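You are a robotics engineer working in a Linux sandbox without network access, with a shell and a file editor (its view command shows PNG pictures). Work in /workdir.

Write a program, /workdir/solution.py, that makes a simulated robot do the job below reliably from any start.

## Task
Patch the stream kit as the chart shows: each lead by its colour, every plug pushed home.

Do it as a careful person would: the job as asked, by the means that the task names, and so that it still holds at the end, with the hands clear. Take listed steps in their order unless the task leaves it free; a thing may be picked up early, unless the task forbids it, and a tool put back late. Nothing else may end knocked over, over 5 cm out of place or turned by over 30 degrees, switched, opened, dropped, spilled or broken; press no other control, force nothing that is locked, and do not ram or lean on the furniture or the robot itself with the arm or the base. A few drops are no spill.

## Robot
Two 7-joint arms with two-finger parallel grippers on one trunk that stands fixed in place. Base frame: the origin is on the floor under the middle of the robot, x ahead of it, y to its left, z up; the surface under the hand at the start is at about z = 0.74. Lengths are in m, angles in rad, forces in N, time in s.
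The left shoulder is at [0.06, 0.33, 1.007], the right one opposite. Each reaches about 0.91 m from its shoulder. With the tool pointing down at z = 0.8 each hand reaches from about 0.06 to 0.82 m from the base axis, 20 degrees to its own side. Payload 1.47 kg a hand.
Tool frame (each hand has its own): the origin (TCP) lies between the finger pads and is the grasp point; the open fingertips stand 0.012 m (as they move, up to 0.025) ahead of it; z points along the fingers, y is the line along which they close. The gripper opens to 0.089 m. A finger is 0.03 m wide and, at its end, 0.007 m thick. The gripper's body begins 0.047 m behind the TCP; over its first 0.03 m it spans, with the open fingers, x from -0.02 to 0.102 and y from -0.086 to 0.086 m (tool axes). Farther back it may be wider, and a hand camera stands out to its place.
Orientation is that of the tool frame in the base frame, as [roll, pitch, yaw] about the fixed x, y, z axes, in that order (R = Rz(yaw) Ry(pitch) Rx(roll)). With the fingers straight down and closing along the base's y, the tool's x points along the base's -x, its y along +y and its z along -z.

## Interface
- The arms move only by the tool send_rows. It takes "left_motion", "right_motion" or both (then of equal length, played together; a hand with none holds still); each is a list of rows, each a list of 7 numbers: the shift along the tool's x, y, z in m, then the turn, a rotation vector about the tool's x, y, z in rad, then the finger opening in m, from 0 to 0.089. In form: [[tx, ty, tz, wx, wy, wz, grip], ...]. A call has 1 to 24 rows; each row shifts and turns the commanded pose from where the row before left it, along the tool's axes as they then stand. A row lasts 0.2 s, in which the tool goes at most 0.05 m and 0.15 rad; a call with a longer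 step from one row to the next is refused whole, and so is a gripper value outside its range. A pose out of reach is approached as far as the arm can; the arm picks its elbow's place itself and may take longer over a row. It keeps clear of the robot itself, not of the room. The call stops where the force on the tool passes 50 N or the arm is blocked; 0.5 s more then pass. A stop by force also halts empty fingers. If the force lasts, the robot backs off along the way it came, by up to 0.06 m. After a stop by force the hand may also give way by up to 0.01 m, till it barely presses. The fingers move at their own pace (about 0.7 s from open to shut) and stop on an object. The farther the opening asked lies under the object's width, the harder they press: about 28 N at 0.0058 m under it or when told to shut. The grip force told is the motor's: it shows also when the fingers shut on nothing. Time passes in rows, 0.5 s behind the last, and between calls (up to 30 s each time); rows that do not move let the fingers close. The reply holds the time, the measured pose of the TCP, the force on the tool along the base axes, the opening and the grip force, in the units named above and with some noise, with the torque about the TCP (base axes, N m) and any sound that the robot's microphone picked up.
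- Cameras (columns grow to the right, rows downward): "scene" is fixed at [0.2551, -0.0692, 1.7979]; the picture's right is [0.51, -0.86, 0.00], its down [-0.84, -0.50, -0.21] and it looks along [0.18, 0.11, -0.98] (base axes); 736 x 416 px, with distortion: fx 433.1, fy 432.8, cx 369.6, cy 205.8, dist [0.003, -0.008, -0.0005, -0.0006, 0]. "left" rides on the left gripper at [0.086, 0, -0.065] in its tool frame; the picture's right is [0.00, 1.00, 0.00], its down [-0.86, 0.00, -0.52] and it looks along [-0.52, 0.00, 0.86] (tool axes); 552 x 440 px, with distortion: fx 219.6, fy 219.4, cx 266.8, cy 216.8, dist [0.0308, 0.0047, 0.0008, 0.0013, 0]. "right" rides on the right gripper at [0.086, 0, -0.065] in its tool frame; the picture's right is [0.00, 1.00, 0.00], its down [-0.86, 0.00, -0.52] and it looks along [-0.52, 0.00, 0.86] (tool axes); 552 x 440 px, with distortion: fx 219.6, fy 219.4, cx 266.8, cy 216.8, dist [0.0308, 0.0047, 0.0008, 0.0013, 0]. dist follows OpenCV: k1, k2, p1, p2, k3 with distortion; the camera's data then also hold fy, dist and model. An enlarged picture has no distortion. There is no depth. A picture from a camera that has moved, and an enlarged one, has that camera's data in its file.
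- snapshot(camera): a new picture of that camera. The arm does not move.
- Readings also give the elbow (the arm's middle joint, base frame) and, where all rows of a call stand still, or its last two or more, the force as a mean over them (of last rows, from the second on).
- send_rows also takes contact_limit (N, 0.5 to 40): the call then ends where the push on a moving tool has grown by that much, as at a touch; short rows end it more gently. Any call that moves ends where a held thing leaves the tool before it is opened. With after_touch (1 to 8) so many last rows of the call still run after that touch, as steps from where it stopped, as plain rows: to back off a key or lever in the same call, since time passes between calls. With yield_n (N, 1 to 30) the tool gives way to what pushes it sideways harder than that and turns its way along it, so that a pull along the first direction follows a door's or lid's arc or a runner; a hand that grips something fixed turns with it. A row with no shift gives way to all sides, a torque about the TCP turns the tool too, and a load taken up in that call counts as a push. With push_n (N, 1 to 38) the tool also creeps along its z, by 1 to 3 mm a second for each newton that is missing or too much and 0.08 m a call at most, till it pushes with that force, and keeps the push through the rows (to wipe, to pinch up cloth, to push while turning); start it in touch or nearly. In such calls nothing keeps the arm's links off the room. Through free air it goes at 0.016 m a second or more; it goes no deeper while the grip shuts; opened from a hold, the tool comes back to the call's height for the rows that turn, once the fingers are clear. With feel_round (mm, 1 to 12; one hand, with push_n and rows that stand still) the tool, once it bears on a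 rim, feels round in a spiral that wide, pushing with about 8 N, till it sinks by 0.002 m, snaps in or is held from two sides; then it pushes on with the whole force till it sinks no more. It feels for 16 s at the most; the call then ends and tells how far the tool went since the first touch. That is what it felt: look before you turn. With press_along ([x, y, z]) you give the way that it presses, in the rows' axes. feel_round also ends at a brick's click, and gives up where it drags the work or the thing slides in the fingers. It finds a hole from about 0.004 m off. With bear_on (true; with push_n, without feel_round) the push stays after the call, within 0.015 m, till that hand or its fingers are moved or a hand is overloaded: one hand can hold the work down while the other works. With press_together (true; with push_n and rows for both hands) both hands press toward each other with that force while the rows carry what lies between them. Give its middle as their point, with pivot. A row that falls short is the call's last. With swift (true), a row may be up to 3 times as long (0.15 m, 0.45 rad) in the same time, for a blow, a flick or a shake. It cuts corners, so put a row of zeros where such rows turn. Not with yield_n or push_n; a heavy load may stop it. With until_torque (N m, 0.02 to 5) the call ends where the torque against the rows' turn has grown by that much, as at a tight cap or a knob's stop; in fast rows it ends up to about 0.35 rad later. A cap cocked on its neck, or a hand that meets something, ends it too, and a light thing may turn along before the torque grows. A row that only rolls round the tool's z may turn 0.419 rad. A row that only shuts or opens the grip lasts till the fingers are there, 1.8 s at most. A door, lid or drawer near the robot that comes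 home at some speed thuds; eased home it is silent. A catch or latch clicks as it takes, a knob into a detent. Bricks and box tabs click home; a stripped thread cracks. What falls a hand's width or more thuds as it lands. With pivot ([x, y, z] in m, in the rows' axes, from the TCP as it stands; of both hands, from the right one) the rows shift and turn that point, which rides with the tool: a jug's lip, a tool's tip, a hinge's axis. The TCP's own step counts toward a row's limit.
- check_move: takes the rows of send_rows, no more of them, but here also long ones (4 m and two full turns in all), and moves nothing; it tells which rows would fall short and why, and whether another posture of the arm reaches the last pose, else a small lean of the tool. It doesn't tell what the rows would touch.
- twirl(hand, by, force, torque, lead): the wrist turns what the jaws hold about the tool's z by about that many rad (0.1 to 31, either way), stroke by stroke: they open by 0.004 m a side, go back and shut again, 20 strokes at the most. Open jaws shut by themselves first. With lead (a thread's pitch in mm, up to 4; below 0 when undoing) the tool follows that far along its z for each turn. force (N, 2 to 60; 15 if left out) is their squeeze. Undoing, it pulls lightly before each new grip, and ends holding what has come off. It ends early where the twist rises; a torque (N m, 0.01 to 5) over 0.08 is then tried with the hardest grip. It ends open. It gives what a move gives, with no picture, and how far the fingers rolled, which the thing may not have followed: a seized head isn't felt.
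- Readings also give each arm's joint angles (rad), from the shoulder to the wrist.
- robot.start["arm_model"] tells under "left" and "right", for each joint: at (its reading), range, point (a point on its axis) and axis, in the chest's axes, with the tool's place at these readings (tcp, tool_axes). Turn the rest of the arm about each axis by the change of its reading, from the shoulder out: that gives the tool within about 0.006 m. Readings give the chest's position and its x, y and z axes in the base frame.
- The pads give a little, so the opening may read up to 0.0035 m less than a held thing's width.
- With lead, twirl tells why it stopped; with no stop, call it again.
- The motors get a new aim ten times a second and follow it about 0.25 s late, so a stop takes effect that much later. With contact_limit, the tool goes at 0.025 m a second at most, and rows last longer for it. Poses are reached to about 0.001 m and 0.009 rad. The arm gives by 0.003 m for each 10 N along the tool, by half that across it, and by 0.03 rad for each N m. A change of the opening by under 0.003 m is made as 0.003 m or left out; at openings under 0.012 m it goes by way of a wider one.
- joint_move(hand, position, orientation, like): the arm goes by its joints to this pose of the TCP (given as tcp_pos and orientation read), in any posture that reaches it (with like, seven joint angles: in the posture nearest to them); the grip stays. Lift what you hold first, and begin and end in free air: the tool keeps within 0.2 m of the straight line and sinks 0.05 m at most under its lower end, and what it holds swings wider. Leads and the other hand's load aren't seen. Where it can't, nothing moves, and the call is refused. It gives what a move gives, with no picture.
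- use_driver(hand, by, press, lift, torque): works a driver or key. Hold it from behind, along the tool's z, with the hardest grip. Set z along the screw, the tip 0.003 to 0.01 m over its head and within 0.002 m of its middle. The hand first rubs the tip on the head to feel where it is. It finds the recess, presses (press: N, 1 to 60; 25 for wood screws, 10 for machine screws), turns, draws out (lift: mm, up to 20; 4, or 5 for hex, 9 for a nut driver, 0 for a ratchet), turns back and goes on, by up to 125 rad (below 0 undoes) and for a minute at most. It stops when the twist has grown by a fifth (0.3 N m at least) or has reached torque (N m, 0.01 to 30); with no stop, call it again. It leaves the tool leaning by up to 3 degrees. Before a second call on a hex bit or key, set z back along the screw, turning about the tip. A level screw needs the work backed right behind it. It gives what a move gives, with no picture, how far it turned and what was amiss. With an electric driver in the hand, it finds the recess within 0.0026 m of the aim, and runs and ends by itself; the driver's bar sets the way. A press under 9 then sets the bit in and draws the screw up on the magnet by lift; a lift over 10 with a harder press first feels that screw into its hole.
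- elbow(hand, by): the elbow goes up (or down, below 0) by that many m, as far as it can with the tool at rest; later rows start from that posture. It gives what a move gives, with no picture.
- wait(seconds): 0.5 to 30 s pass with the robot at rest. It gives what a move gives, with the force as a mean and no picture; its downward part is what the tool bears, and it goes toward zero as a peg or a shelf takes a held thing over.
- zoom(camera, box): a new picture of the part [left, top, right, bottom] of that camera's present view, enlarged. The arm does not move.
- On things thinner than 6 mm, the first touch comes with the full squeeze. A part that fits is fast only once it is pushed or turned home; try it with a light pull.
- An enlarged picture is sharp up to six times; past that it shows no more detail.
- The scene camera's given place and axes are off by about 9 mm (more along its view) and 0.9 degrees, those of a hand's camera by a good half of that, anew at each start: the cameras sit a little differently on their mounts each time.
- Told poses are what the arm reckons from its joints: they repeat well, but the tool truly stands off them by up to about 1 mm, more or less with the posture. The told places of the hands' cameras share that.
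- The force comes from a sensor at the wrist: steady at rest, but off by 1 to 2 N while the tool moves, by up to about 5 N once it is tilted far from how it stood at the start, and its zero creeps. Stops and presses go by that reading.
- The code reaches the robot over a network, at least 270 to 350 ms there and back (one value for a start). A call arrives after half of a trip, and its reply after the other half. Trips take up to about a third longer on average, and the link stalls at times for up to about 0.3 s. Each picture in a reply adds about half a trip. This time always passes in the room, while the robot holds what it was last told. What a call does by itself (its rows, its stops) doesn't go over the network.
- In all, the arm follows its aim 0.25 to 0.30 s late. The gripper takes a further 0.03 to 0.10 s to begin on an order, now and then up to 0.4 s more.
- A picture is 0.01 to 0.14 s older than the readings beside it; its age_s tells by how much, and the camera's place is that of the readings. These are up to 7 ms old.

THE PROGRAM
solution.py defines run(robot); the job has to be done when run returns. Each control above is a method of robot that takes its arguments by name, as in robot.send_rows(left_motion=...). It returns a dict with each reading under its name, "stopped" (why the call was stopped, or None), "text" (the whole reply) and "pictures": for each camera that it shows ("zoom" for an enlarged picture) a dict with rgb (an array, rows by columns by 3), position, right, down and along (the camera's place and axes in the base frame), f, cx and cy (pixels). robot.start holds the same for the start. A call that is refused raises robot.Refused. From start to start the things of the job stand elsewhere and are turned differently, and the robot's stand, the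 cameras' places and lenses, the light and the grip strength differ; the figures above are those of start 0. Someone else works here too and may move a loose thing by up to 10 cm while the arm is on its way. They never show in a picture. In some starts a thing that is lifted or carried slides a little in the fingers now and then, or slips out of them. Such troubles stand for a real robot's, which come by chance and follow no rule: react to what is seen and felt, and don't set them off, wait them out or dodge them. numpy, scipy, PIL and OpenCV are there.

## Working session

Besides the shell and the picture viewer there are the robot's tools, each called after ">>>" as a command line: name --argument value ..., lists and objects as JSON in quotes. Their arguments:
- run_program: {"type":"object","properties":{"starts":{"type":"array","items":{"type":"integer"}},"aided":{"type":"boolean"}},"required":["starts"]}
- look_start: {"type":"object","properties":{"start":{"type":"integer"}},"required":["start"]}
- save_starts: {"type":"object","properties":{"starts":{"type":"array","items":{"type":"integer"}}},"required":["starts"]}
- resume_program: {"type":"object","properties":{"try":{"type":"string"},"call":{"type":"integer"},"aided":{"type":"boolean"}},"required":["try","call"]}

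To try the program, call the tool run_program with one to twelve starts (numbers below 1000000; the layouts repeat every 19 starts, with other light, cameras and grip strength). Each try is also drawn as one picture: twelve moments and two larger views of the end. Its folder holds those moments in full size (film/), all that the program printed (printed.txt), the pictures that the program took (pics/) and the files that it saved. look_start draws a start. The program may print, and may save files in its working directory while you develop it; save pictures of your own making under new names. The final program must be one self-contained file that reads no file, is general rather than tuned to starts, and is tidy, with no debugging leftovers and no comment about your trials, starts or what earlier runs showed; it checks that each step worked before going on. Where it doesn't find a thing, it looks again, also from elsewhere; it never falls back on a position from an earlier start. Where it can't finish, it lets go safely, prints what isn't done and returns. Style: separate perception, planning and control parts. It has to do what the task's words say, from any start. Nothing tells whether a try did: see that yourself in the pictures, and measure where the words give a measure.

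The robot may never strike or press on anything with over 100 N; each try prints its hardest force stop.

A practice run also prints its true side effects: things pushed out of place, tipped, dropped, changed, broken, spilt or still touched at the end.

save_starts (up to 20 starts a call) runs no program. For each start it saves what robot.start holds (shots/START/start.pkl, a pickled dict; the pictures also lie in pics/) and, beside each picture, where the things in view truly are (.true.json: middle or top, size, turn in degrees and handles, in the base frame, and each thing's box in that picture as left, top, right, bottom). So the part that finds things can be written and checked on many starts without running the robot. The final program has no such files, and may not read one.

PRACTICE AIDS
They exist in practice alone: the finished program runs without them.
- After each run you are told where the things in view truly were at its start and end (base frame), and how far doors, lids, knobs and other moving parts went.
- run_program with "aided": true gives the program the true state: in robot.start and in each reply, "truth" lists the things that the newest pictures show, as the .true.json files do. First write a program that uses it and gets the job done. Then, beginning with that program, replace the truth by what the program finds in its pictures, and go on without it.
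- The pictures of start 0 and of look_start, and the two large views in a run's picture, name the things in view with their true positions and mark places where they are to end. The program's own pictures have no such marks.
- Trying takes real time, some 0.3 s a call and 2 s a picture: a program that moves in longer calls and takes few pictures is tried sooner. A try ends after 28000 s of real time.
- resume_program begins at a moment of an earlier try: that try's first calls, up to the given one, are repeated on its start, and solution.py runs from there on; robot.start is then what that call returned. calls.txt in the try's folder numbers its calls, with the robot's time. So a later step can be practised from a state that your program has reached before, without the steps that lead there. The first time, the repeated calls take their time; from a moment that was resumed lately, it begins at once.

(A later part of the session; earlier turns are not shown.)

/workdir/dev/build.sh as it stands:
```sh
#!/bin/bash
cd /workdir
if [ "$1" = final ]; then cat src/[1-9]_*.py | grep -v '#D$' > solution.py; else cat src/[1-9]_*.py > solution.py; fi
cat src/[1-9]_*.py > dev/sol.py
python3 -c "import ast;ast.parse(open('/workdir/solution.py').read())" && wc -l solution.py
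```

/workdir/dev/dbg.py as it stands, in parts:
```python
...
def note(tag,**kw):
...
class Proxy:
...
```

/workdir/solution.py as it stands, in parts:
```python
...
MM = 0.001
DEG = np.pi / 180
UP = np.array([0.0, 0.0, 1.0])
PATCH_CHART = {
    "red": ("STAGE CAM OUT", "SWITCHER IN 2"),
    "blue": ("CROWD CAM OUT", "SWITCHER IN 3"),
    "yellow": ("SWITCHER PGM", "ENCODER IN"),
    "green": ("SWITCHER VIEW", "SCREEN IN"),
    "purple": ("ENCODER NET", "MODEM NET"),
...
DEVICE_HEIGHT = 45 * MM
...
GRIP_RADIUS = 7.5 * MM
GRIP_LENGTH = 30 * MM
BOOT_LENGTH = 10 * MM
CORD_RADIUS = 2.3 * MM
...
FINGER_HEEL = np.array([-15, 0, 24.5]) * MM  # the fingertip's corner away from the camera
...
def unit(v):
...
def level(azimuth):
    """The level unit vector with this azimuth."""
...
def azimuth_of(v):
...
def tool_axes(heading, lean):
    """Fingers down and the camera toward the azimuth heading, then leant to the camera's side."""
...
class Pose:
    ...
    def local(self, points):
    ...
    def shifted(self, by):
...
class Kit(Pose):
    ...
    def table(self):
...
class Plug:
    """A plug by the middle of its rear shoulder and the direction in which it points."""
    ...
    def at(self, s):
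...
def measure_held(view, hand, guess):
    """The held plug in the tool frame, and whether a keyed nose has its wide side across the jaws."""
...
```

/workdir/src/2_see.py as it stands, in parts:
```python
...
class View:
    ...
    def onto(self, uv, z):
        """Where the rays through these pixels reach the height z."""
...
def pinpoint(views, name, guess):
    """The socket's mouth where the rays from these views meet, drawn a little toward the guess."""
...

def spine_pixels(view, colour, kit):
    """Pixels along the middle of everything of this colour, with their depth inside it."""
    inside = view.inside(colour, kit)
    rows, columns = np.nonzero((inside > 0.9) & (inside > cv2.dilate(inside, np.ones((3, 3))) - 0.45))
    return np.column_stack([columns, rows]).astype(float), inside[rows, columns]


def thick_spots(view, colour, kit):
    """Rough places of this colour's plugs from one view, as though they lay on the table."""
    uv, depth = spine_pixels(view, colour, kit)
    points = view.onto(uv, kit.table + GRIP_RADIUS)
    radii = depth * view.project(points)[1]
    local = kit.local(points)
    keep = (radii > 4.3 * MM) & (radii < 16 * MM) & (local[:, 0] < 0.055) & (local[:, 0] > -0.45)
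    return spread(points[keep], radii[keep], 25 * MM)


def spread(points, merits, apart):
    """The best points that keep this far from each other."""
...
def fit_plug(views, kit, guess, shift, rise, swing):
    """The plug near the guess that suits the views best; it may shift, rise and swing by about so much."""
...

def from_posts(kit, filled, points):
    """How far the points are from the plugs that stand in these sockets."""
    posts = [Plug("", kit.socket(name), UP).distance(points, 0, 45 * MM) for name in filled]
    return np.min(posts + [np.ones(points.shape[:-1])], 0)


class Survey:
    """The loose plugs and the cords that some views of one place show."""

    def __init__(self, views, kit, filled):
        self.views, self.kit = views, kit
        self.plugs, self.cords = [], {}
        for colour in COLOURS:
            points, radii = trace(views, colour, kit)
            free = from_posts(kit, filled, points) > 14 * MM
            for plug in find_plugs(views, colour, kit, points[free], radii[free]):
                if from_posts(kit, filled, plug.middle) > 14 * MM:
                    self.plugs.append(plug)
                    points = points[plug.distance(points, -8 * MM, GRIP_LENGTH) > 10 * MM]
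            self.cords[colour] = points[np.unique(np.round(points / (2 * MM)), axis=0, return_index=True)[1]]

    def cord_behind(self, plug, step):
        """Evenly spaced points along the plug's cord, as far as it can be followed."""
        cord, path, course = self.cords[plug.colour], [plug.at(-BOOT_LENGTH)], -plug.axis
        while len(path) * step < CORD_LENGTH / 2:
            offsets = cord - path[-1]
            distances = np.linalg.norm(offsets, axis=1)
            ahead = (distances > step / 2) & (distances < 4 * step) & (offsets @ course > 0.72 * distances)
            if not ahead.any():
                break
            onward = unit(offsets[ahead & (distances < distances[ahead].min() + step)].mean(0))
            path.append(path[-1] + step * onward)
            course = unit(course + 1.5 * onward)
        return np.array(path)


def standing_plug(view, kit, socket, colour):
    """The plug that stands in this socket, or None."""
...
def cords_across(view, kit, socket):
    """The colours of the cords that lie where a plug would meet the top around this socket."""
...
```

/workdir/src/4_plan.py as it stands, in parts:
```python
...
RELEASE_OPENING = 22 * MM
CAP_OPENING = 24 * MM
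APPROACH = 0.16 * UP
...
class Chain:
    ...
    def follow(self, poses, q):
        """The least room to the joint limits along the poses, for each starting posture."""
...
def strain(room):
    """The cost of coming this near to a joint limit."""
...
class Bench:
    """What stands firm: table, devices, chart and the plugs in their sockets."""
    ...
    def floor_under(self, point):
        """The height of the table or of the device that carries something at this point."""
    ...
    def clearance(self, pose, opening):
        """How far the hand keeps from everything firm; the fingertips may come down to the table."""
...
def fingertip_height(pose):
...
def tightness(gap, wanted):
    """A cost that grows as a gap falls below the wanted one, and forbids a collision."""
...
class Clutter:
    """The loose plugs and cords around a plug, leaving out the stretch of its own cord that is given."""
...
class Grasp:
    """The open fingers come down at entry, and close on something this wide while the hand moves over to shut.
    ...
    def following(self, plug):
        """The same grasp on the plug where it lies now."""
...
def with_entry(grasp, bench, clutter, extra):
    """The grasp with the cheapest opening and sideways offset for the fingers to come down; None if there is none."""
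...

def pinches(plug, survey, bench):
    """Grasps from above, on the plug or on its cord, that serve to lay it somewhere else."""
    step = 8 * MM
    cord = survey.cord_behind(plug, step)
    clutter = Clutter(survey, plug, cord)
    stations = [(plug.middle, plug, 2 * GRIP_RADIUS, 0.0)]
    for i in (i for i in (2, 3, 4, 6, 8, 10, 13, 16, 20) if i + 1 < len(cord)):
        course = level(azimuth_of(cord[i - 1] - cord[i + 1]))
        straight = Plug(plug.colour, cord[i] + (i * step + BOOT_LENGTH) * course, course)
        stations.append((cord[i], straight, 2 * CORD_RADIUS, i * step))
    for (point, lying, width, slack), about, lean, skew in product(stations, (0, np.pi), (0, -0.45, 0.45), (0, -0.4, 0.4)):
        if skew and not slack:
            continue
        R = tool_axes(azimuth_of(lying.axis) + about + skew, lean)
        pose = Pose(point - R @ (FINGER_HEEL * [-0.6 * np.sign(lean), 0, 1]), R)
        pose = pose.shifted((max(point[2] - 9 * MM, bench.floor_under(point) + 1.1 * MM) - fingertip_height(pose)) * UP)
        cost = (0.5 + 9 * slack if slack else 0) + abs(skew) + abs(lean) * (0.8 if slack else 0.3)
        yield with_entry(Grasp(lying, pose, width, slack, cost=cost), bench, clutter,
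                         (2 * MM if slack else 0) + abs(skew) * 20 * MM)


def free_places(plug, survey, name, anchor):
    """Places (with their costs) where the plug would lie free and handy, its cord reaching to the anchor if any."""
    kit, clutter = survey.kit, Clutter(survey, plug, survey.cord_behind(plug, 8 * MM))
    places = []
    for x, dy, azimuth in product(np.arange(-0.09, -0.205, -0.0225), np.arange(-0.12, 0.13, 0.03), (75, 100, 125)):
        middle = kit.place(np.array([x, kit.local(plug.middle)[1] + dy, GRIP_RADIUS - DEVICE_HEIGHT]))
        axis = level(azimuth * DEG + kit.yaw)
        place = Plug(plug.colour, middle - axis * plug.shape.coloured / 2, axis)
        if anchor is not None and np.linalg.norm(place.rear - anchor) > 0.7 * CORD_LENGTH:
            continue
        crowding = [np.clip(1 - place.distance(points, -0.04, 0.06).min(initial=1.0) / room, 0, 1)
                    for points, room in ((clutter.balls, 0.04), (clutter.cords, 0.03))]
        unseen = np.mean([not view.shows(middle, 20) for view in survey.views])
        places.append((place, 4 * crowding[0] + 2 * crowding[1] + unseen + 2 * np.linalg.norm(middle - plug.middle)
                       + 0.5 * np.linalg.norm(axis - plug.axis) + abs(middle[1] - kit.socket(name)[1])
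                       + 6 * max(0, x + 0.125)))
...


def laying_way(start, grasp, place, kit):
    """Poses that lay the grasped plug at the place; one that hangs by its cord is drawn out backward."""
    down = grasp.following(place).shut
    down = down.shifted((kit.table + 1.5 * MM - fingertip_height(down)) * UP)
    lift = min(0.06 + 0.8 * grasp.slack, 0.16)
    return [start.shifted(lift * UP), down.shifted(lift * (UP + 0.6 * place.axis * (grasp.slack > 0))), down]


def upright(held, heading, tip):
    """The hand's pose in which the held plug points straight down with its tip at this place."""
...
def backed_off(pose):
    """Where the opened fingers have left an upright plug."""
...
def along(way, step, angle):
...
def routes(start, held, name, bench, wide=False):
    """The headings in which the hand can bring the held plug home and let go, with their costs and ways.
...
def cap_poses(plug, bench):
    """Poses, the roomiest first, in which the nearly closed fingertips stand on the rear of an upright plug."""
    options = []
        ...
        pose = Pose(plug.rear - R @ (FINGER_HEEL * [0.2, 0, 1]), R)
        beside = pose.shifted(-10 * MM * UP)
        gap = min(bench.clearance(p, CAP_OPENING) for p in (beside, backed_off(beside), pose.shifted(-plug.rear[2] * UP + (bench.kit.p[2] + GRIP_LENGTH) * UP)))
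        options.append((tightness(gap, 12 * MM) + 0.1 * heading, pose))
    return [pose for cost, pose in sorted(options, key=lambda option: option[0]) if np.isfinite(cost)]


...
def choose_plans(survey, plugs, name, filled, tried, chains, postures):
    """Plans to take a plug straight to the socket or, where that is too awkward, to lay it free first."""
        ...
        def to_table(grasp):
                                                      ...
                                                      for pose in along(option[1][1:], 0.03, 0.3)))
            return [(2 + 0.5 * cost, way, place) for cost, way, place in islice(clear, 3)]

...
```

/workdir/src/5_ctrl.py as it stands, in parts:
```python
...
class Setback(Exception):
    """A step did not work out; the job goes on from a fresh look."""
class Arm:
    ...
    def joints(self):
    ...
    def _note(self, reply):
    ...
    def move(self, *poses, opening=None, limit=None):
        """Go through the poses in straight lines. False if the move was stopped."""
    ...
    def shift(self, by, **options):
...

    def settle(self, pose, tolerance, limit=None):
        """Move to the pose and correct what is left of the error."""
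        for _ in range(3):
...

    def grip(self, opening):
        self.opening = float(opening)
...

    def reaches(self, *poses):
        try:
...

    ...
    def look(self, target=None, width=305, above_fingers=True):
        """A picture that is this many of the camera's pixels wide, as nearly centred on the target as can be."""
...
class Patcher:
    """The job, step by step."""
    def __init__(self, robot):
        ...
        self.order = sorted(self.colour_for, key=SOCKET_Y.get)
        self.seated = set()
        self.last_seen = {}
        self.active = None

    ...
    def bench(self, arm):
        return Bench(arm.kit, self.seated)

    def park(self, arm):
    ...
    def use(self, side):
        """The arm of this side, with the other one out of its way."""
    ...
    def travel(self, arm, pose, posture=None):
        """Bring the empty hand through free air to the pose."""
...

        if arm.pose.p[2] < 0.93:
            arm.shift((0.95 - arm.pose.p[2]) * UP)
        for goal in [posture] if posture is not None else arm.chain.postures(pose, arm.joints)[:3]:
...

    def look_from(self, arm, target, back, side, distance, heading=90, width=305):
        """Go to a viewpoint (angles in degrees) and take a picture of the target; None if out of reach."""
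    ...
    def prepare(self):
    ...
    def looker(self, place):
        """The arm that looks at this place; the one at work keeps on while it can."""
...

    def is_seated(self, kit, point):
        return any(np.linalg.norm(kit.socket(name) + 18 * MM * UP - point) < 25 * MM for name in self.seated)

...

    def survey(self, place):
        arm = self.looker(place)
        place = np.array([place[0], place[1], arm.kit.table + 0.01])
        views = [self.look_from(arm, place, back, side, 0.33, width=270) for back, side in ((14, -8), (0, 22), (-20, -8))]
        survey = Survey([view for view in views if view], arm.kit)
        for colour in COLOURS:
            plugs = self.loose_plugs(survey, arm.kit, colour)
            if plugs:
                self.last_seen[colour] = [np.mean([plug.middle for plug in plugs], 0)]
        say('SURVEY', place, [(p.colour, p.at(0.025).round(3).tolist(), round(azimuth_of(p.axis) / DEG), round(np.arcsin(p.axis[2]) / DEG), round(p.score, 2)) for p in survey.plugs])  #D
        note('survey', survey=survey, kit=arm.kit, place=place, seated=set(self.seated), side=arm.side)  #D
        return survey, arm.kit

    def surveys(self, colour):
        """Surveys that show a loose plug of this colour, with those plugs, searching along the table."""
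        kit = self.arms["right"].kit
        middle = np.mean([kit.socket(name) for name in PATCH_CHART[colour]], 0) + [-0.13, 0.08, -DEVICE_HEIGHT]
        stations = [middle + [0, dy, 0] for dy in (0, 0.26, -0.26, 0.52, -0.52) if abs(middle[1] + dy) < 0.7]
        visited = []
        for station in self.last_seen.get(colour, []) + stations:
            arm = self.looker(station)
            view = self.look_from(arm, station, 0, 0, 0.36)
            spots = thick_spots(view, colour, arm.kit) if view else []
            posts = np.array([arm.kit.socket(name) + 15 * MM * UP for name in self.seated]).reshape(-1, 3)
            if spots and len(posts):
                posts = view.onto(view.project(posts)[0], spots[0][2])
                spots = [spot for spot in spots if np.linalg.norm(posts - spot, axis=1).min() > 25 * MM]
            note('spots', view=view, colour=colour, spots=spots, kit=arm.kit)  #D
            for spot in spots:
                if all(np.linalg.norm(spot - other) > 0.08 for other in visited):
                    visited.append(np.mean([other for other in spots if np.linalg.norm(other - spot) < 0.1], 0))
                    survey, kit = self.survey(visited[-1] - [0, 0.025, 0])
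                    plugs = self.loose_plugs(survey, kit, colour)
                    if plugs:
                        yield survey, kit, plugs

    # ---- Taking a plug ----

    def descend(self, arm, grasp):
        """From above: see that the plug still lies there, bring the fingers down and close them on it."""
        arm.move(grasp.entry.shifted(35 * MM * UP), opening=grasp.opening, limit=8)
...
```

View /workdir/v/a.png

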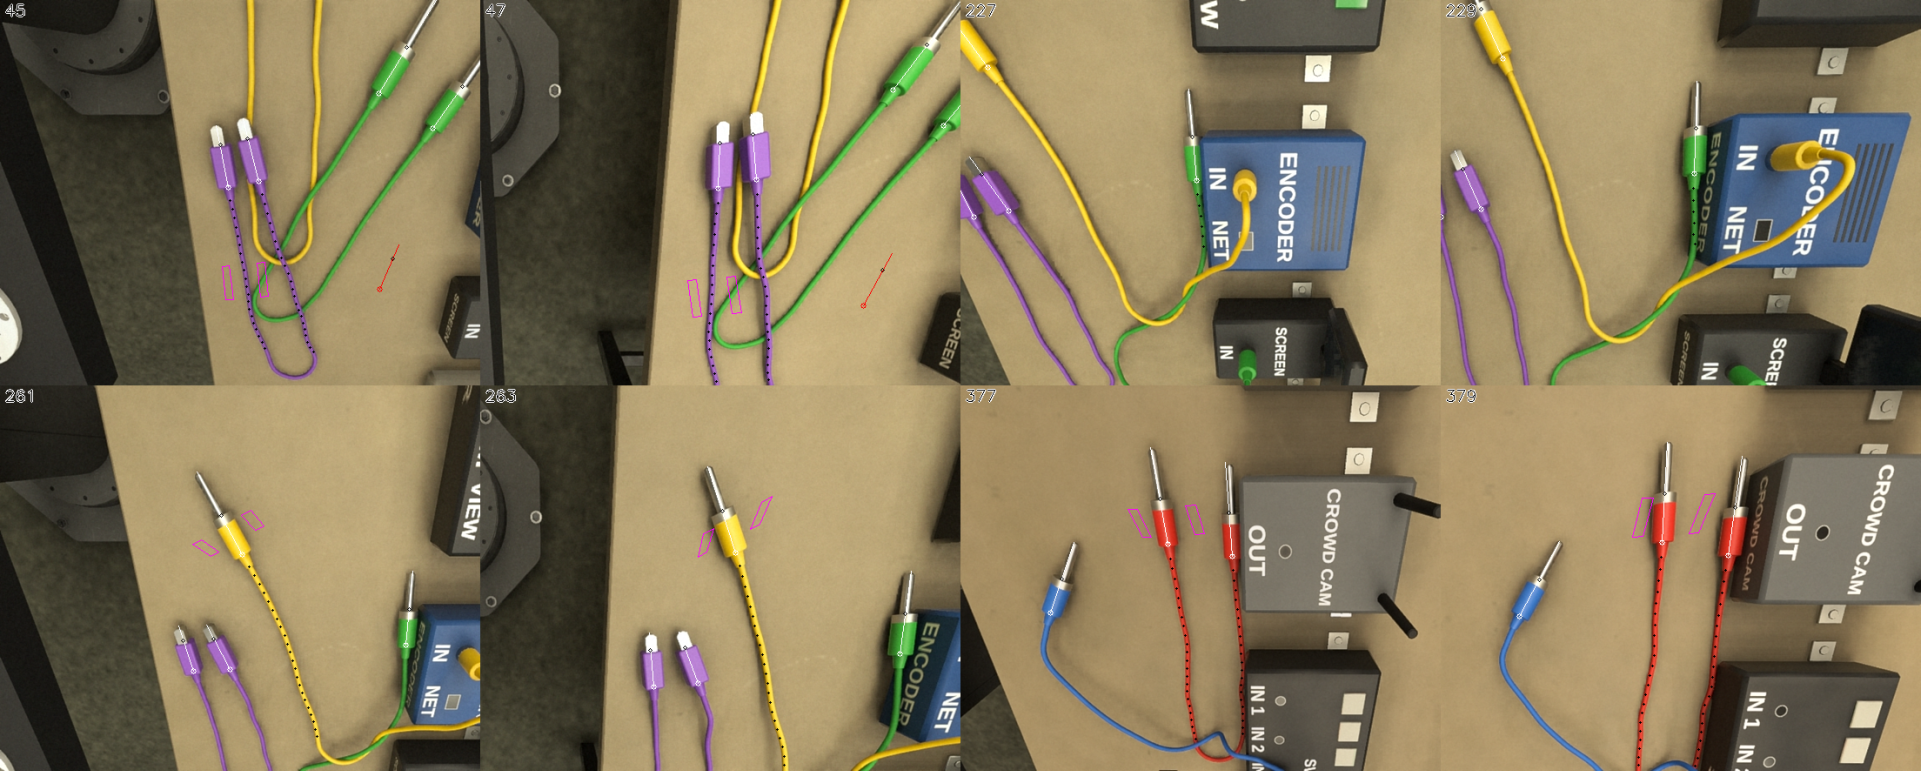

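```bash
cd /workdir; python3 - <<'E'
p='/workdir/src/4_plan.py'; s=open(p).read()
a=s.index("def pinches("); b=s.index("def free_places(")
s=s[:a]+'''def pinches(plug, survey, bench):
    """Grasps from above that serve to lay a plug somewhere else: across it, by its shoulders or by its cord."""
    step = 8 * MM
    cord = survey.cord_behind(plug, step)
    clutter = Clutter(survey, plug, cord)

    def pinch(lying, point, heading, lean, cost, width, slack=0.0, depth=9 * MM, extra=0.0):
        R = tool_axes(azimuth_of(lying.axis) + heading, lean)
        pose = Pose(point - R @ (FINGER_HEEL * [-0.6 * np.sign(lean), 0, 1]), R)
        height = max(point[2] - depth, bench.floor_under(point) + 1.1 * MM)
        grasp = Grasp(lying, pose.shifted((height - fingertip_height(pose)) * UP), width, slack, cost=cost)
        return with_entry(grasp, bench, clutter, extra)

    for about, lean in product((0, np.pi), (0, -0.45, 0.45)):
        yield pinch(plug, plug.middle, about, lean, 0.3 * abs(lean), 2 * GRIP_RADIUS)
    if abs(plug.axis[2]) < 0.2:
        for about, aside in product((-np.pi / 2, np.pi / 2), (0, -9 * MM, 9 * MM)):
            point = plug.at(GRIP_LENGTH / 2) + aside * unit(np.cross(UP, plug.axis))
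            yield pinch(plug, point, about, 0, 0.5 + 20 * abs(aside), GRIP_LENGTH, depth=-3.5 * MM)
    for i, about, lean, skew in product((2, 3, 4, 6, 8, 11, 15, 20), (0, np.pi), (0, -0.45, 0.45), (0, -0.4, 0.4)):
        if i + 1 < len(cord):
            course = level(azimuth_of(cord[i - 1] - cord[i + 1]))
            straight = Plug(plug.colour, cord[i] + (i * step + BOOT_LENGTH) * course, course)
            yield pinch(straight, cord[i], about + skew, lean, 0.9 + 9 * i * step + abs(skew) + 0.8 * abs(lean),
                        2 * CORD_RADIUS, i * step, extra=2 * MM + abs(skew) * 20 * MM)


'''+s[b:]
s=s.replace('''    down = down.shifted((kit.table + 1.5 * MM - fingertip_height(down)) * UP)
''','''    above_plug = 0 if grasp.slack else fingertip_height(grasp.shut) - grasp.plug.middle[2] + GRIP_RADIUS
    down = down.shifted((kit.table + max(above_plug + 0.5 * MM, 1.5 * MM) - fingertip_height(down)) * UP)
''')
s=s.replace('''        beside = pose.shifted(-10 * MM * UP)
        gap = min(bench.clearance(p, CAP_OPENING) for p in (beside, backed_off(beside), pose.shifted(-plug.rear[2] * UP + (bench.kit.p[2] + GRIP_LENGTH) * UP)))
        options.append((tightness(gap, 12 * MM) + 0.1 * heading, pose))
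''','''        beside, home = pose.shifted(-10 * MM * UP), pose.shifted((bench.kit.p[2] + GRIP_LENGTH - plug.rear[2]) * UP)
        gap = min(bench.clearance(passed, CAP_OPENING) for passed in (backed_off(beside), beside, home))
        options.append((tightness(gap, 12 * MM) + 0.1 * heading, pose))
''')
s=s.replace('''            return [(2 + 0.5 * cost, way, place) for cost, way, place in islice(clear, 3)]''','''            return [(2 + 0.5 * cost, way, place) for cost, way, place in islice(clear, 2)]''')
open(p,'w').write(s)

p='/workdir/src/5_ctrl.py'; s=open(p).read()
s=s.replace('''    def reaches(self, *poses):''','''    def press(self, force, rest, turns=((0, 0, 0),) * 6, **options):
        """Push straight down with this force, easing off what pushes sideways, and rock by these turns."""
        R = self.pose.R
        rows = [[0.0] * 3 + (np.array(by, float) @ R).tolist() + [self.opening] for by in turns]
        rows[0][:3] = (0.35 * MM * (self.force - rest) * [1, 1, 0] @ R).tolist()
        self._note(self.robot.send_rows(**{f"{self.side}_motion": rows}, push_n=force,
                                        press_along=(-UP @ R).tolist(), **options))

    def feel_round(self, reach):
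        """Push down lightly and, on a rim, spiral till the tool sinks."""
        self._note(self.robot.send_rows(**{f"{self.side}_motion": [[0.0] * 6 + [self.opening]] * 6}, push_n=10,
                                        press_along=(-UP @ self.pose.R).tolist(), feel_round=reach / MM))

    def reaches(self, *poses):''')
a=s.index("    def settle("); b=s.index("    def grip(")
s=s[:a]+s[b:]
s=s.replace('''        self.seated = set()
        self.last_seen = {}
''','''        self.filled = {}  # the plug that stands in each socket, as last seen
        self.home = set()
        self.last_seen = {}
        self.tried = []
''')
s=s.replace("return Bench(arm.kit, self.seated)","return Bench(arm.kit, self.filled)")
s=s.replace('''            arm.shift((0.95 - arm.pose.p[2]) * UP)''','''            arm.shift((0.95 - arm.pose.p[2]) * UP)''')
a=s.index("    def is_seated(")
s=s[:a]+'''    def survey(self, place):
        arm = self.looker(place)
        place = np.array([place[0], place[1], arm.kit.table + 0.01])
        views = [self.look_from(arm, place, back, side, 0.33, width=270) for back, side in ((14, -8), (0, 22), (-20, -8))]
        survey = Survey([view for view in views if view], arm.kit, self.filled)
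        for colour in {plug.colour for plug in survey.plugs}:
            self.last_seen[colour] = [np.mean([plug.middle for plug in survey.plugs if plug.colour == colour], 0)]
        say('SURVEY', place, [(p.colour, p.middle.round(3).tolist(), round(azimuth_of(p.axis) / DEG), round(np.arcsin(p.axis[2]) / DEG), round(float(p.score), 2)) for p in survey.plugs])  #D
        note('survey', survey=survey, kit=arm.kit, place=place, filled=set(self.filled), side=arm.side)  #D
        return survey

    def search(self, colour):
        """Surveys that show a loose plug of this colour, with those plugs, going along the table."""
        kit = self.arms["right"].kit
        middle = np.mean([kit.socket(name) for name in PATCH_CHART[colour]], 0) + [-0.13, 0.08, -DEVICE_HEIGHT]
        stations = [middle + [0, dy, 0] for dy in (0, 0.26, -0.26, 0.52, -0.52) if abs(middle[1] + dy) < 0.7]
        visited = []
        for station in self.last_seen.get(colour, []) + stations:
            arm = self.looker(station)
            view = self.look_from(arm, station, 0, 0, 0.36)
            spots = thick_spots(view, colour, arm.kit, self.filled) if view else []
            note('spots', view=view, colour=colour, spots=spots, kit=arm.kit)  #D
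            for spot in spots:
                if all(np.linalg.norm(spot - other) > 0.08 for other in visited):
                    visited.append(np.mean([other for other in spots if np.linalg.norm(other - spot) < 0.1], 0))
                    survey = self.survey(visited[-1] - [0, 0.025, 0])
                    plugs = [plug for plug in survey.plugs if plug.colour == colour]
                    if plugs:
                        yield survey, plugs

    # ---- Taking a plug and laying it down ----

    def descend(self, arm, grasp):
        """From above: see that the plug still lies there, bring the fingers down and close them on it."""
        arm.move(grasp.entry.shifted(35 * MM * UP), opening=grasp.opening, limit=8)
        if not grasp.slack:
            view = arm.look(grasp.plug.middle, 170, above_fingers=False)
            plug = fit_plug([view], arm.kit, grasp.plug, 4 * MM, 0.01 * MM, 0.12)
            say('   relook', round(plug.score, 2), 'moved', (plug.middle - grasp.plug.middle) / MM, round((azimuth_of(plug.axis) - azimuth_of(grasp.plug.axis)) / DEG, 1))  #D
            note('relook', view=view, plug=plug, grasp=grasp, kit=arm.kit)  #D
            if plug.score < 0.6 * grasp.plug.score or np.linalg.norm(plug.middle - grasp.plug.middle) > 12 * MM:
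                raise Setback("the plug no longer lies where it was seen")
            grasp = grasp.following(plug)
        arm.move(grasp.entry.shifted(17 * MM * UP), limit=8)
        if not arm.move(grasp.entry, limit=4):
            if arm.pose.p[2] - grasp.entry.p[2] > 3 * MM:
                raise Setback("a finger landed on something")
            grasp = replace(grasp, shut=grasp.shut.shifted((arm.pose.p[2] + 0.7 * MM - grasp.shut.p[2]) * UP))
        arm.move(grasp.shut, opening=0)
        if abs(arm.width - grasp.width) > 2 * MM:
            arm.grip(0)
        if abs(arm.width - grasp.width) > 3.5 * MM:
            raise Setback("the fingers did not close on the plug")
        return replace(grasp, shut=arm.pose)

    def take(self, arm, grasp):
        """Close the fingers as planned; gives the grasp as it was made."""
        self.tried.append(grasp.spot)
        try:
            return self.descend(arm, grasp)
        except Setback:
            self.let_go(arm, grasp.opening)
            raise

    def let_go(self, arm, opening):
        arm.grip(opening)
        arm.shift(0.1 * UP, limit=12)

    def lay(self, arm, grasp, place):
        """Lay what the hand holds down at the place."""
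        *way, down = laying_way(arm.pose, grasp, place, arm.kit)
        if not arm.move(*way, limit=10):
            down = arm.pose.shifted((down.p[2] - arm.pose.p[2]) * UP)
        arm.move(down, limit=4)
        note('laid', view=arm.look(place.middle, 300, above_fingers=False), grasp=grasp, place=place)  #D
        self.let_go(arm, grasp.width + 10 * MM)
        self.last_seen[place.colour] = [place.middle]

    # ---- Plugging in ----

    def see_held(self, arm, guess, tag=''):
        """The plug as it lies in the fingers now, whether a keyed nose is wide, and the picture."""
        if arm.width < 2 * GRIP_RADIUS - 4 * MM:
            raise Setback("the plug slipped out of the fingers")
        view = arm.look(arm.pose.place(guess.at(22 * MM)), 175, above_fingers=False)
        held, wide = measure_held(view, arm.pose, guess)
        say('   held', tag, round(held.score, 2), wide, 'dtip', (held.tip - guess.tip) / MM, 'dang', round(np.degrees(np.arcsin(held.axis[0]) - np.arcsin(guess.axis[0])), 1))  #D
        note('held', stage=tag, view=view, held=guess, hand=arm.pose, kit=arm.kit)  #D
        return replace(guess, score=held.score), wide, view

    def carry(self, arm, held, wide, name):
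        """Bring the held plug, turned upright, to just before its socket; gives the hand's heading there."""
        options = []
        for heading, cost, way in routes(arm.pose, held, name, self.bench(arm), wide):
            options.append((cost + strain(arm.chain.follow(along(way, 0.1, 0.45), arm.joints[None]))[0], heading, way))
        for cost, heading, way in sorted(options, key=lambda option: option[0]):
            if np.isfinite(cost) and arm.reaches(*way[1:]):
                say('   carry', round(heading / DEG), round(cost, 2))  #D
                if not arm.move(*way[1:-1], limit=12):
                    raise Setback("the plug was held up on its way")
                return heading
        raise Setback("the arm cannot bring the plug to its socket like this")

    def enter(self, arm, held, heading, socket):
        """Feel the tip into the socket's mouth."""
        for reach in (4 * MM, 8 * MM):
            arm.move(upright(held, heading, socket + 3 * MM * UP), limit=6)
            arm.move(upright(held, heading, socket - 6 * MM * UP), limit=5)
            say('   probe', (arm.pose.place(held.tip) - socket) / MM)  #D
            if socket[2] - arm.pose.place(held.tip)[2] < 4 * MM:
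                arm.feel_round(reach)
                say('   felt', (arm.pose.place(held.tip) - socket) / MM)  #D
            if socket[2] - arm.pose.place(held.tip)[2] > 4 * MM:
                return
            arm.shift(8 * MM * UP)
        raise Setback("the plug did not find the socket's mouth")

    def press_home(self, arm, socket, rest):
        """Push ever harder, and at last rock the plug, until it snaps in; then take the load off again."""
        arm.snapped, force = False, 13
        for _ in range(16):
            before = arm.pose.p[2]
            arm.press(force, rest)
            say('   push', force, arm.force - rest, round((arm.pose.p[2] - before) / MM, 1), arm.snapped)  #D
            stuck = before - arm.pose.p[2] < 1.5 * MM
            if arm.snapped or (stuck and force == 38):
                break
            force = min(force + 5 * stuck, 38)
        for angle in (2 * DEG, 4 * DEG):
            if not arm.snapped:
                tilts = [0 * UP] + [angle * level(a) for a in np.linspace(0, 2 * np.pi, 13)] + [0 * UP]
                tilts = [tilt / 2 + following / 2 for tilt, following in zip(tilts[:1] + tilts, tilts + tilts[-1:])]
                arm.press(force, rest, np.diff(tilts, axis=0), pivot=arm.pose.local(socket - 5 * MM * UP).tolist())
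                say('   rock', force, arm.force - rest, arm.snapped)  #D
        for _ in range(2):
            arm.press(2, rest)

    def plug_in(self, arm, grasp, name):
        """Bring the grasped plug to the socket and push it in."""
        self.see_held(arm, grasp.held, 'shut')  #D
        arm.shift(0.06 * UP, limit=10)
        held, wide, _ = self.see_held(arm, grasp.held, 'lifted')
        heading = self.carry(arm, held, wide, name)
        held, wide, _ = self.see_held(arm, held, 'carried')
        socket = arm.kit.socket(name)
        views = [arm.look(socket, 100, above_fingers=False)]
        arm.move(upright(held, heading, socket + 25 * MM * UP), upright(held, heading, socket + 8 * MM * UP), limit=8)
        held, wide, view = self.see_held(arm, held, 'hover')
        socket, seen = pinpoint(views + [view], name, socket)
        say('   socket off', (socket - arm.kit.socket(name)) / MM, seen, cords_across(view, arm.kit, socket))  #D
        note('hover2', views=views + [view], held=held, hand=arm.pose, kit=arm.kit, socket=socket, name=name)  #D
        if cords_across(view, arm.kit, socket):
            raise Setback("a cord lies across the socket")
        rest = arm.force
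        self.enter(arm, held, heading, socket)
        self.see_held(arm, held, 'entered')  #D
        self.press_home(arm, socket, rest)
        self.see_held(arm, held, 'home')  #D
        note('athome', socket=socket, name=name, snapped=arm.snapped)  #D

    def withdraw(self, arm, name):
        """Leave the plug in the socket, and see how it stands."""
        arm.grip(RELEASE_OPENING)
        arm.move(backed_off(arm.pose), limit=8)
        self.judge(arm, name, arm.look(arm.kit.socket(name) + 20 * MM * UP, 140, above_fingers=False))
        arm.shift(0.07 * UP + 0.02 * level(azimuth_of(arm.pose.R[:, 0])), limit=10)

    def judge(self, arm, name, view):
        """Note what the picture shows of this socket's plug."""
        socket = arm.kit.socket(name)
        plug = standing_plug(view, arm.kit, socket, self.colour_for[name])
        note('judge', view=view, kit=arm.kit, name=name, plug=plug)  #D
        self.filled.pop(name, None)
        self.home.discard(name)
        if plug is not None:
            self.filled[name] = plug
            say('   JUDGE', name, round(plug.score, 2), round((plug.at(GRIP_LENGTH)[2] - socket[2]) / MM, 1))  #D
            if plug.at(GRIP_LENGTH)[2] - socket[2] < 2.2 * MM:
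                self.home.add(name)

    def serve(self, name):
        """Take a plug of the right colour and put it into the socket, or lay it where it can be taken."""
        chains = {side: arm.chain for side, arm in self.arms.items()}
        for survey, plugs in islice(self.search(self.colour_for[name]), 2):
            postures = {side: arm.joints for side, arm in self.arms.items()}
            plans = choose_plans(survey, plugs, name, self.filled, self.tried, chains, postures)
            for plan in plans[:5]:
                say('PLAN', plan.side, 'lay' if plan.place else 'plug', plan.grasp.plug.middle, 'width', plan.grasp.width, 'slack', plan.grasp.slack, 'open', round(plan.grasp.opening, 3), 'angle', round(np.degrees(np.arcsin(plan.grasp.held.axis[0]))), 'cost', round(plan.grasp.cost, 2), round(plan.cost, 2), plan.posture.round(2))  #D
                arm = self.use(plan.side)
                if not (self.travel(arm, plan.grasp.entry.shifted(APPROACH), plan.posture) and arm.reaches(plan.grasp.entry)):
                    continue
                grasp = self.take(arm, plan.grasp)
                if plan.place is not None:
                    return self.lay(arm, grasp, plan.place)
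                try:
                    self.plug_in(arm, grasp, name)
                except Setback:
                    self.lay(arm, grasp, grasp.plug)
                    raise
                return self.withdraw(arm, name)
        raise Setback("no plug could be taken")

    def finish(self, name):
        """Push a plug that stands in its socket home, with the fingertips on its rear shoulder."""
        plug = self.filled[name]
        bench = Bench(self.arms[self.active].kit, set(self.filled) - {name})
        for side in sorted(self.arms, key=lambda side: abs(self.arms[side].chain.shoulder[1] - plug.rear[1])):
            for pose in cap_poses(plug, bench):
                arm, beside = self.use(side), pose.shifted(-10 * MM * UP)
                if self.travel(arm, backed_off(beside).shifted(0.1 * UP)) and arm.reaches(backed_off(beside), beside):
                    arm.move(backed_off(beside), opening=CAP_OPENING, limit=8)
                    arm.move(beside, pose.shifted(3 * MM * UP), limit=8)
                    arm.grip(9.5 * MM)
                    self.press_home(arm, arm.kit.socket(name), arm.force)
                    return self.withdraw(arm, name)
        raise Setback("the plug could not be reached")

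    def inspect(self, name):
        """Look at a socket from the front, and from other sides where that shows no plug that is home."""
        socket = self.arms[self.active].kit.socket(name)
        arm = self.looker(socket)
        for back, side in ((0, 38), (30, 25), (-28, 28)):
            view = self.look_from(arm, socket + 15 * MM * UP, back, side, 0.29, width=120)
            if view is not None:
                self.judge(arm, name, view)
            if name in self.home:
                return

    def complete(self, name):
        for _ in range(7):
            if name in self.home:
                return
            say('=====', name)  #D
            try:
                self.finish(name) if name in self.filled else self.serve(name)
            except Setback as setback:
                print(f"{name}: {setback}")
                say('SETBACK', setback)  #D

    def run(self):
        self.prepare()
        for _ in range(1):
            for name in self.order:
                self.complete(name)
            for name in reversed(self.order):
                self.inspect(name)
            if len(self.home) == len(self.order):
                break
        self.park(self.arms[self.active])
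        print("not done:", [name for name in self.order if name not in self.home])


def run(robot):
    robot = Proxy(robot)  #D
    Patcher(robot).run()
'''
open(p,'w').write(s)

p='/workdir/src/2_see.py'; s=open(p).read()
s=s.replace('''def thick_spots(view, colour, kit):
    """Rough places of this colour's plugs from one view, as though they lay on the table."""''','''def thick_spots(view, colour, kit, filled):
    """Rough places of this colour's loose plugs from one view, as though they lay on the table."""''')
s=s.replace('''    return spread(points[keep], radii[keep], 25 * MM)''','''    keep &= from_posts(kit, filled, view.onto(uv, kit.p[2] + 20 * MM)) > 16 * MM
    return spread(points[keep], radii[keep], 25 * MM)''')
a=s.index("def from_posts("); b=s.index("class Survey:")
fp=s[a:b]; s=s[:a]+s[b:]
s=s.replace("def spine_pixels(",fp+"def spine_pixels(")
open(p,'w').write(s)
E
dev/build.sh; python3 dev/plan.py 12 "49:MODEM NET" "231:VIEW"; python3 -m pyflakes solution.py 2>&1 | head
```

```text
1567 solution.py
49 MODEM NET [('purple', array([ 0.338, -0.198,  0.748]), 95, 0, np.float64(0.95)), ('purple', array([ 0.36 , -0.193,  0.752]), 102, -3, np.float64(0.95))]
  times 0.4 5.5 99
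   right 3.1 0.51 spot [ 0.36  -0.193  0.756] slack 0.0 open 0.048 R [ 0.  0. -1.] (array([ 0.472, -0.313,  0.748]), 100) [-0.75  -0.89   0.981  2.497  0.729  1.326  2.718]
   right 3.1 0.51 spot [ 0.36  -0.193  0.756] slack 0.0 open 0.048 R [ 0.  0. -1.] (array([ 0.472, -0.313,  0.748]), 75) [-0.75  -0.89   0.981  2.497  0.729  1.326  2.718]
   right 3.25 0.74 spot [ 0.329 -0.198  0.752] slack 0.0 open 0.048 R [ 0.  0. -1.] (array([ 0.472, -0.318,  0.748]), 100) [-0.796 -1.156  0.969  2.569  0.857  1.513  2.714]
   right 3.26 0.68 spot [ 0.369 -0.191  0.756] slack 0.0 open 0.048 R [ 0.  0. -1.] (array([ 0.472, -0.313,  0.748]), 75) [-0.789 -0.875  1.01   2.47   0.736  1.321  2.713]
231 SWITCHER VIEW [('green', array([ 0.525, -0.174,  0.751]), 92, -10, np.float64(0.74))]
  times 0.5 0.6 0
python3.13: No module named pyflakes
```

```bash
cd /workdir; ls; ls runs | tail -5; wc -l src/*.py; cat dev/build.sh; cat src/1_head.py
```

```text
dev
pics
runs
shots
solution.py
src
start0
v
016_start0
017_start0
018_start0
019_start0
020_start0
  209 src/1_head.py
  364 src/2_see.py
   70 src/3_hold.py
  432 src/4_plan.py
  492 src/5_ctrl.py
 1567 total
#!/bin/bash
cd /workdir
if [ "$1" = final ]; then cat src/[1-9]_*.py | grep -v '#D$' > solution.py; else cat src/[1-9]_*.py > solution.py; fi
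cat src/[1-9]_*.py > dev/sol.py
python3 -c "import ast;ast.parse(open('/workdir/solution.py').read())" && wc -l solution.py
"""Patch the stream kit: each lead goes into the two sockets that the chart names for its colour.

The hand cameras find the kit and are calibrated on its sockets. The sockets are then served from
right to left, so that the hand never leans over a finished plug and no finished cord spans a free
socket. A plug is taken from behind with the hand slanting down, turned upright, measured in the
fingers, felt into its socket and pushed home.
"""
from dataclasses import dataclass, replace
from itertools import islice, product

import cv2
import numpy as np
from scipy.optimize import least_squares
from scipy.spatial.transform import Rotation
import sys; sys.path.insert(0, '/workdir/dev'); from dbg import Proxy, note, say  #D

# ======================================================================================
# The job, and the shapes of the kit, the plugs and the hand
# ======================================================================================

MM = 0.001
DEG = np.pi / 180
UP = np.array([0.0, 0.0, 1.0])

PATCH_CHART = {
    "red": ("STAGE CAM OUT", "SWITCHER IN 2"),
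    "blue": ("CROWD CAM OUT", "SWITCHER IN 3"),
    "yellow": ("SWITCHER PGM", "ENCODER IN"),
    "green": ("SWITCHER VIEW", "SCREEN IN"),
    "purple": ("ENCODER NET", "MODEM NET"),
}

# Kit frame, in mm: origin in the mouth of ENCODER IN, x to the back, y along the row, z up.
SOCKET_Y = {
    "MODEM NET": -257, "SCREEN IN": -147.3, "ENCODER NET": -44, "ENCODER IN": 0,
    "SWITCHER VIEW": 98, "SWITCHER PGM": 138, "SWITCHER AUX": 178, "SWITCHER IN 3": 218,
    "SWITCHER IN 2": 258, "SWITCHER IN 1": 298, "CROWD CAM OUT": 413.5, "STAGE CAM OUT": 544.5,
}
DEVICE_HEIGHT = 45 * MM
ENCODER = (-30, 80, -69, 25, -45, 0)
KIT_SOLIDS = [  # x from, to, y from, to, z from, to
    (-30, 80, -290, -224, -45, 0), (-30, 80, -181, -114, -45, 0), ENCODER,
    (-30, 80, 70, 326, -45, 0), (-30, 80, 370, 457, -45, 0), (-30, 80, 501, 588, -45, 0),
    (64, 77, -206, -90, 0, 92),
    *[(65, 73, y - 4, y + 4, 0, 70) for y in (-277, -237, 383, 444, 514, 575)],
]
CHART_FOOT, CHART_LEAN, CHART_TOP = 85 * MM, 0.3, 225 * MM

# Hue range (degrees) and least saturation of each lead.
COLOURS = {"red": (-14, 20, 0.52), "yellow": (36, 66, 0.64), "green": (84, 150, 0.38),
           "blue": (192, 238, 0.36), "purple": (250, 312, 0.24)}

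GRIP_RADIUS = 7.5 * MM
GRIP_LENGTH = 30 * MM
BOOT_LENGTH = 10 * MM
CORD_RADIUS = 2.3 * MM
CORD_LENGTH = 0.42
NOSE = (8.0, 11.7)  # the sides of a keyed plug's nose, in mm


@dataclass(frozen=True)
class Shape:
    """A kind of plug. Lengths are counted from the rear shoulder of its grip."""
    keyed: bool
    coloured: float
    length: float


JACK = Shape(keyed=False, coloured=24 * MM, length=60 * MM)
NET = Shape(keyed=True, coloured=30 * MM, length=43 * MM)

FINGER_HEEL = np.array([-15, 0, 24.5]) * MM  # the fingertip's corner away from the camera


def shape_for(socket):
    return NET if socket.endswith("NET") else JACK


def shape_of(colour):
    return shape_for(PATCH_CHART[colour][0])


def hand_boxes(opening):
    """The hand as boxes in the tool frame, mirrored in y. The first two are the finger."""
    g = opening / MM / 2
    return np.array([
        (-15, 15, g, g + 7, -14, 24.5), (-9, 9, g, g + 12, -30, 18.5),
        (-12, 12, g, g + 24, -46, -22), (-8, 8, 0, 54 + 0.8 * g, -62, -38),
        (-31, 31, 0, 54, -90, -46), (-38, 38, 0, 54, -150, -90), (-55, 0, 0, 20, -127, -80),
        (73, 100, 0, 17, -100, -66), (90, 116, 0, 17, -105, -80), (0, 80, 0, 12, -140, -90),
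        (-48, 48, 0, 48, -290, -150)]) * MM


# ======================================================================================
# Geometry
# ======================================================================================

def unit(v):
    return v / np.linalg.norm(v, axis=-1, keepdims=True)


def level(azimuth):
    """The level unit vector with this azimuth."""
    return np.array([np.cos(azimuth), np.sin(azimuth), 0.0])


def azimuth_of(v):
    return np.arctan2(v[1], v[0])


def turn(vector):
    return Rotation.from_rotvec(vector).as_matrix()


def turn_between(a, b):
    """The rotation vector from axes a to axes b, in the axes a."""
    return Rotation.from_matrix(a.T @ b).as_rotvec()


def tool_axes(heading, lean):
    """Fingers down and the camera toward the azimuth heading, then leant to the camera's side."""
    x = np.cos(lean) * level(heading) - np.sin(lean) * UP
    z = -np.sin(lean) * level(heading) - np.cos(lean) * UP
    return np.column_stack([x, np.cross(z, x), z])


def box_corners(boxes):
    return np.array([corner for b in boxes for corner in product(b[0:2], b[2:4], b[4:6])])


def box_distance(points, boxes):
    """Signed distance of each point from the nearest of the boxes."""
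    out = np.maximum(boxes[:, 0::2] - points[:, None], points[:, None] - boxes[:, 1::2])
    return (np.linalg.norm(np.maximum(out, 0), axis=2) + np.minimum(out.max(2), 0)).min(1)


@dataclass(frozen=True)
class Pose:
    p: np.ndarray
    R: np.ndarray

    def place(self, local):
        return self.p + local @ self.R.T

    def local(self, points):
        return (points - self.p) @ self.R

    def shifted(self, by):
        return Pose(self.p + by, self.R)

    def toward(self, other, share):
        return Pose(self.p + share * (other.p - self.p), self.R @ turn(share * turn_between(self.R, other.R)))

    def way_to(self, other, step, angle):
        """Evenly spaced poses up to and including the other."""
        n = 1 + int(max(np.linalg.norm(other.p - self.p) / step,
                        np.linalg.norm(turn_between(self.R, other.R)) / angle))
        return [self.toward(other, (i + 1) / n) for i in range(n)]


class Kit(Pose):
    """Where the row of devices stands."""

    @property
    def table(self):
        return self.p[2] - DEVICE_HEIGHT

    @property
    def yaw(self):
        return azimuth_of(self.R[:, 0])

    def socket(self, name):
        return self.place(np.array([0, SOCKET_Y[name] * MM, 0]))


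@dataclass(frozen=True)
class Plug:
    """A plug by the middle of its rear shoulder and the direction in which it points."""
    colour: str
    rear: np.ndarray
    axis: np.ndarray
    score: float = 1.0

    @property
    def shape(self):
        return shape_of(self.colour)

    @property
    def middle(self):
        return self.at(self.shape.coloured / 2)

    @property
    def tip(self):
        return self.at(self.shape.length)

    def at(self, s):
        return self.rear + np.multiply.outer(s, self.axis)

    def distance(self, points, start, end):
        """How far the points are from this stretch of the plug's axis."""
        return np.linalg.norm(points - self.at(np.clip((points - self.rear) @ self.axis, start, end)), axis=-1)

    def seen_from(self, pose):
        return replace(self, rear=pose.local(self.rear), axis=self.axis @ pose.R)

    def carried_by(self, pose):
        return replace(self, rear=pose.place(self.rear), axis=pose.R @ self.axis)
```

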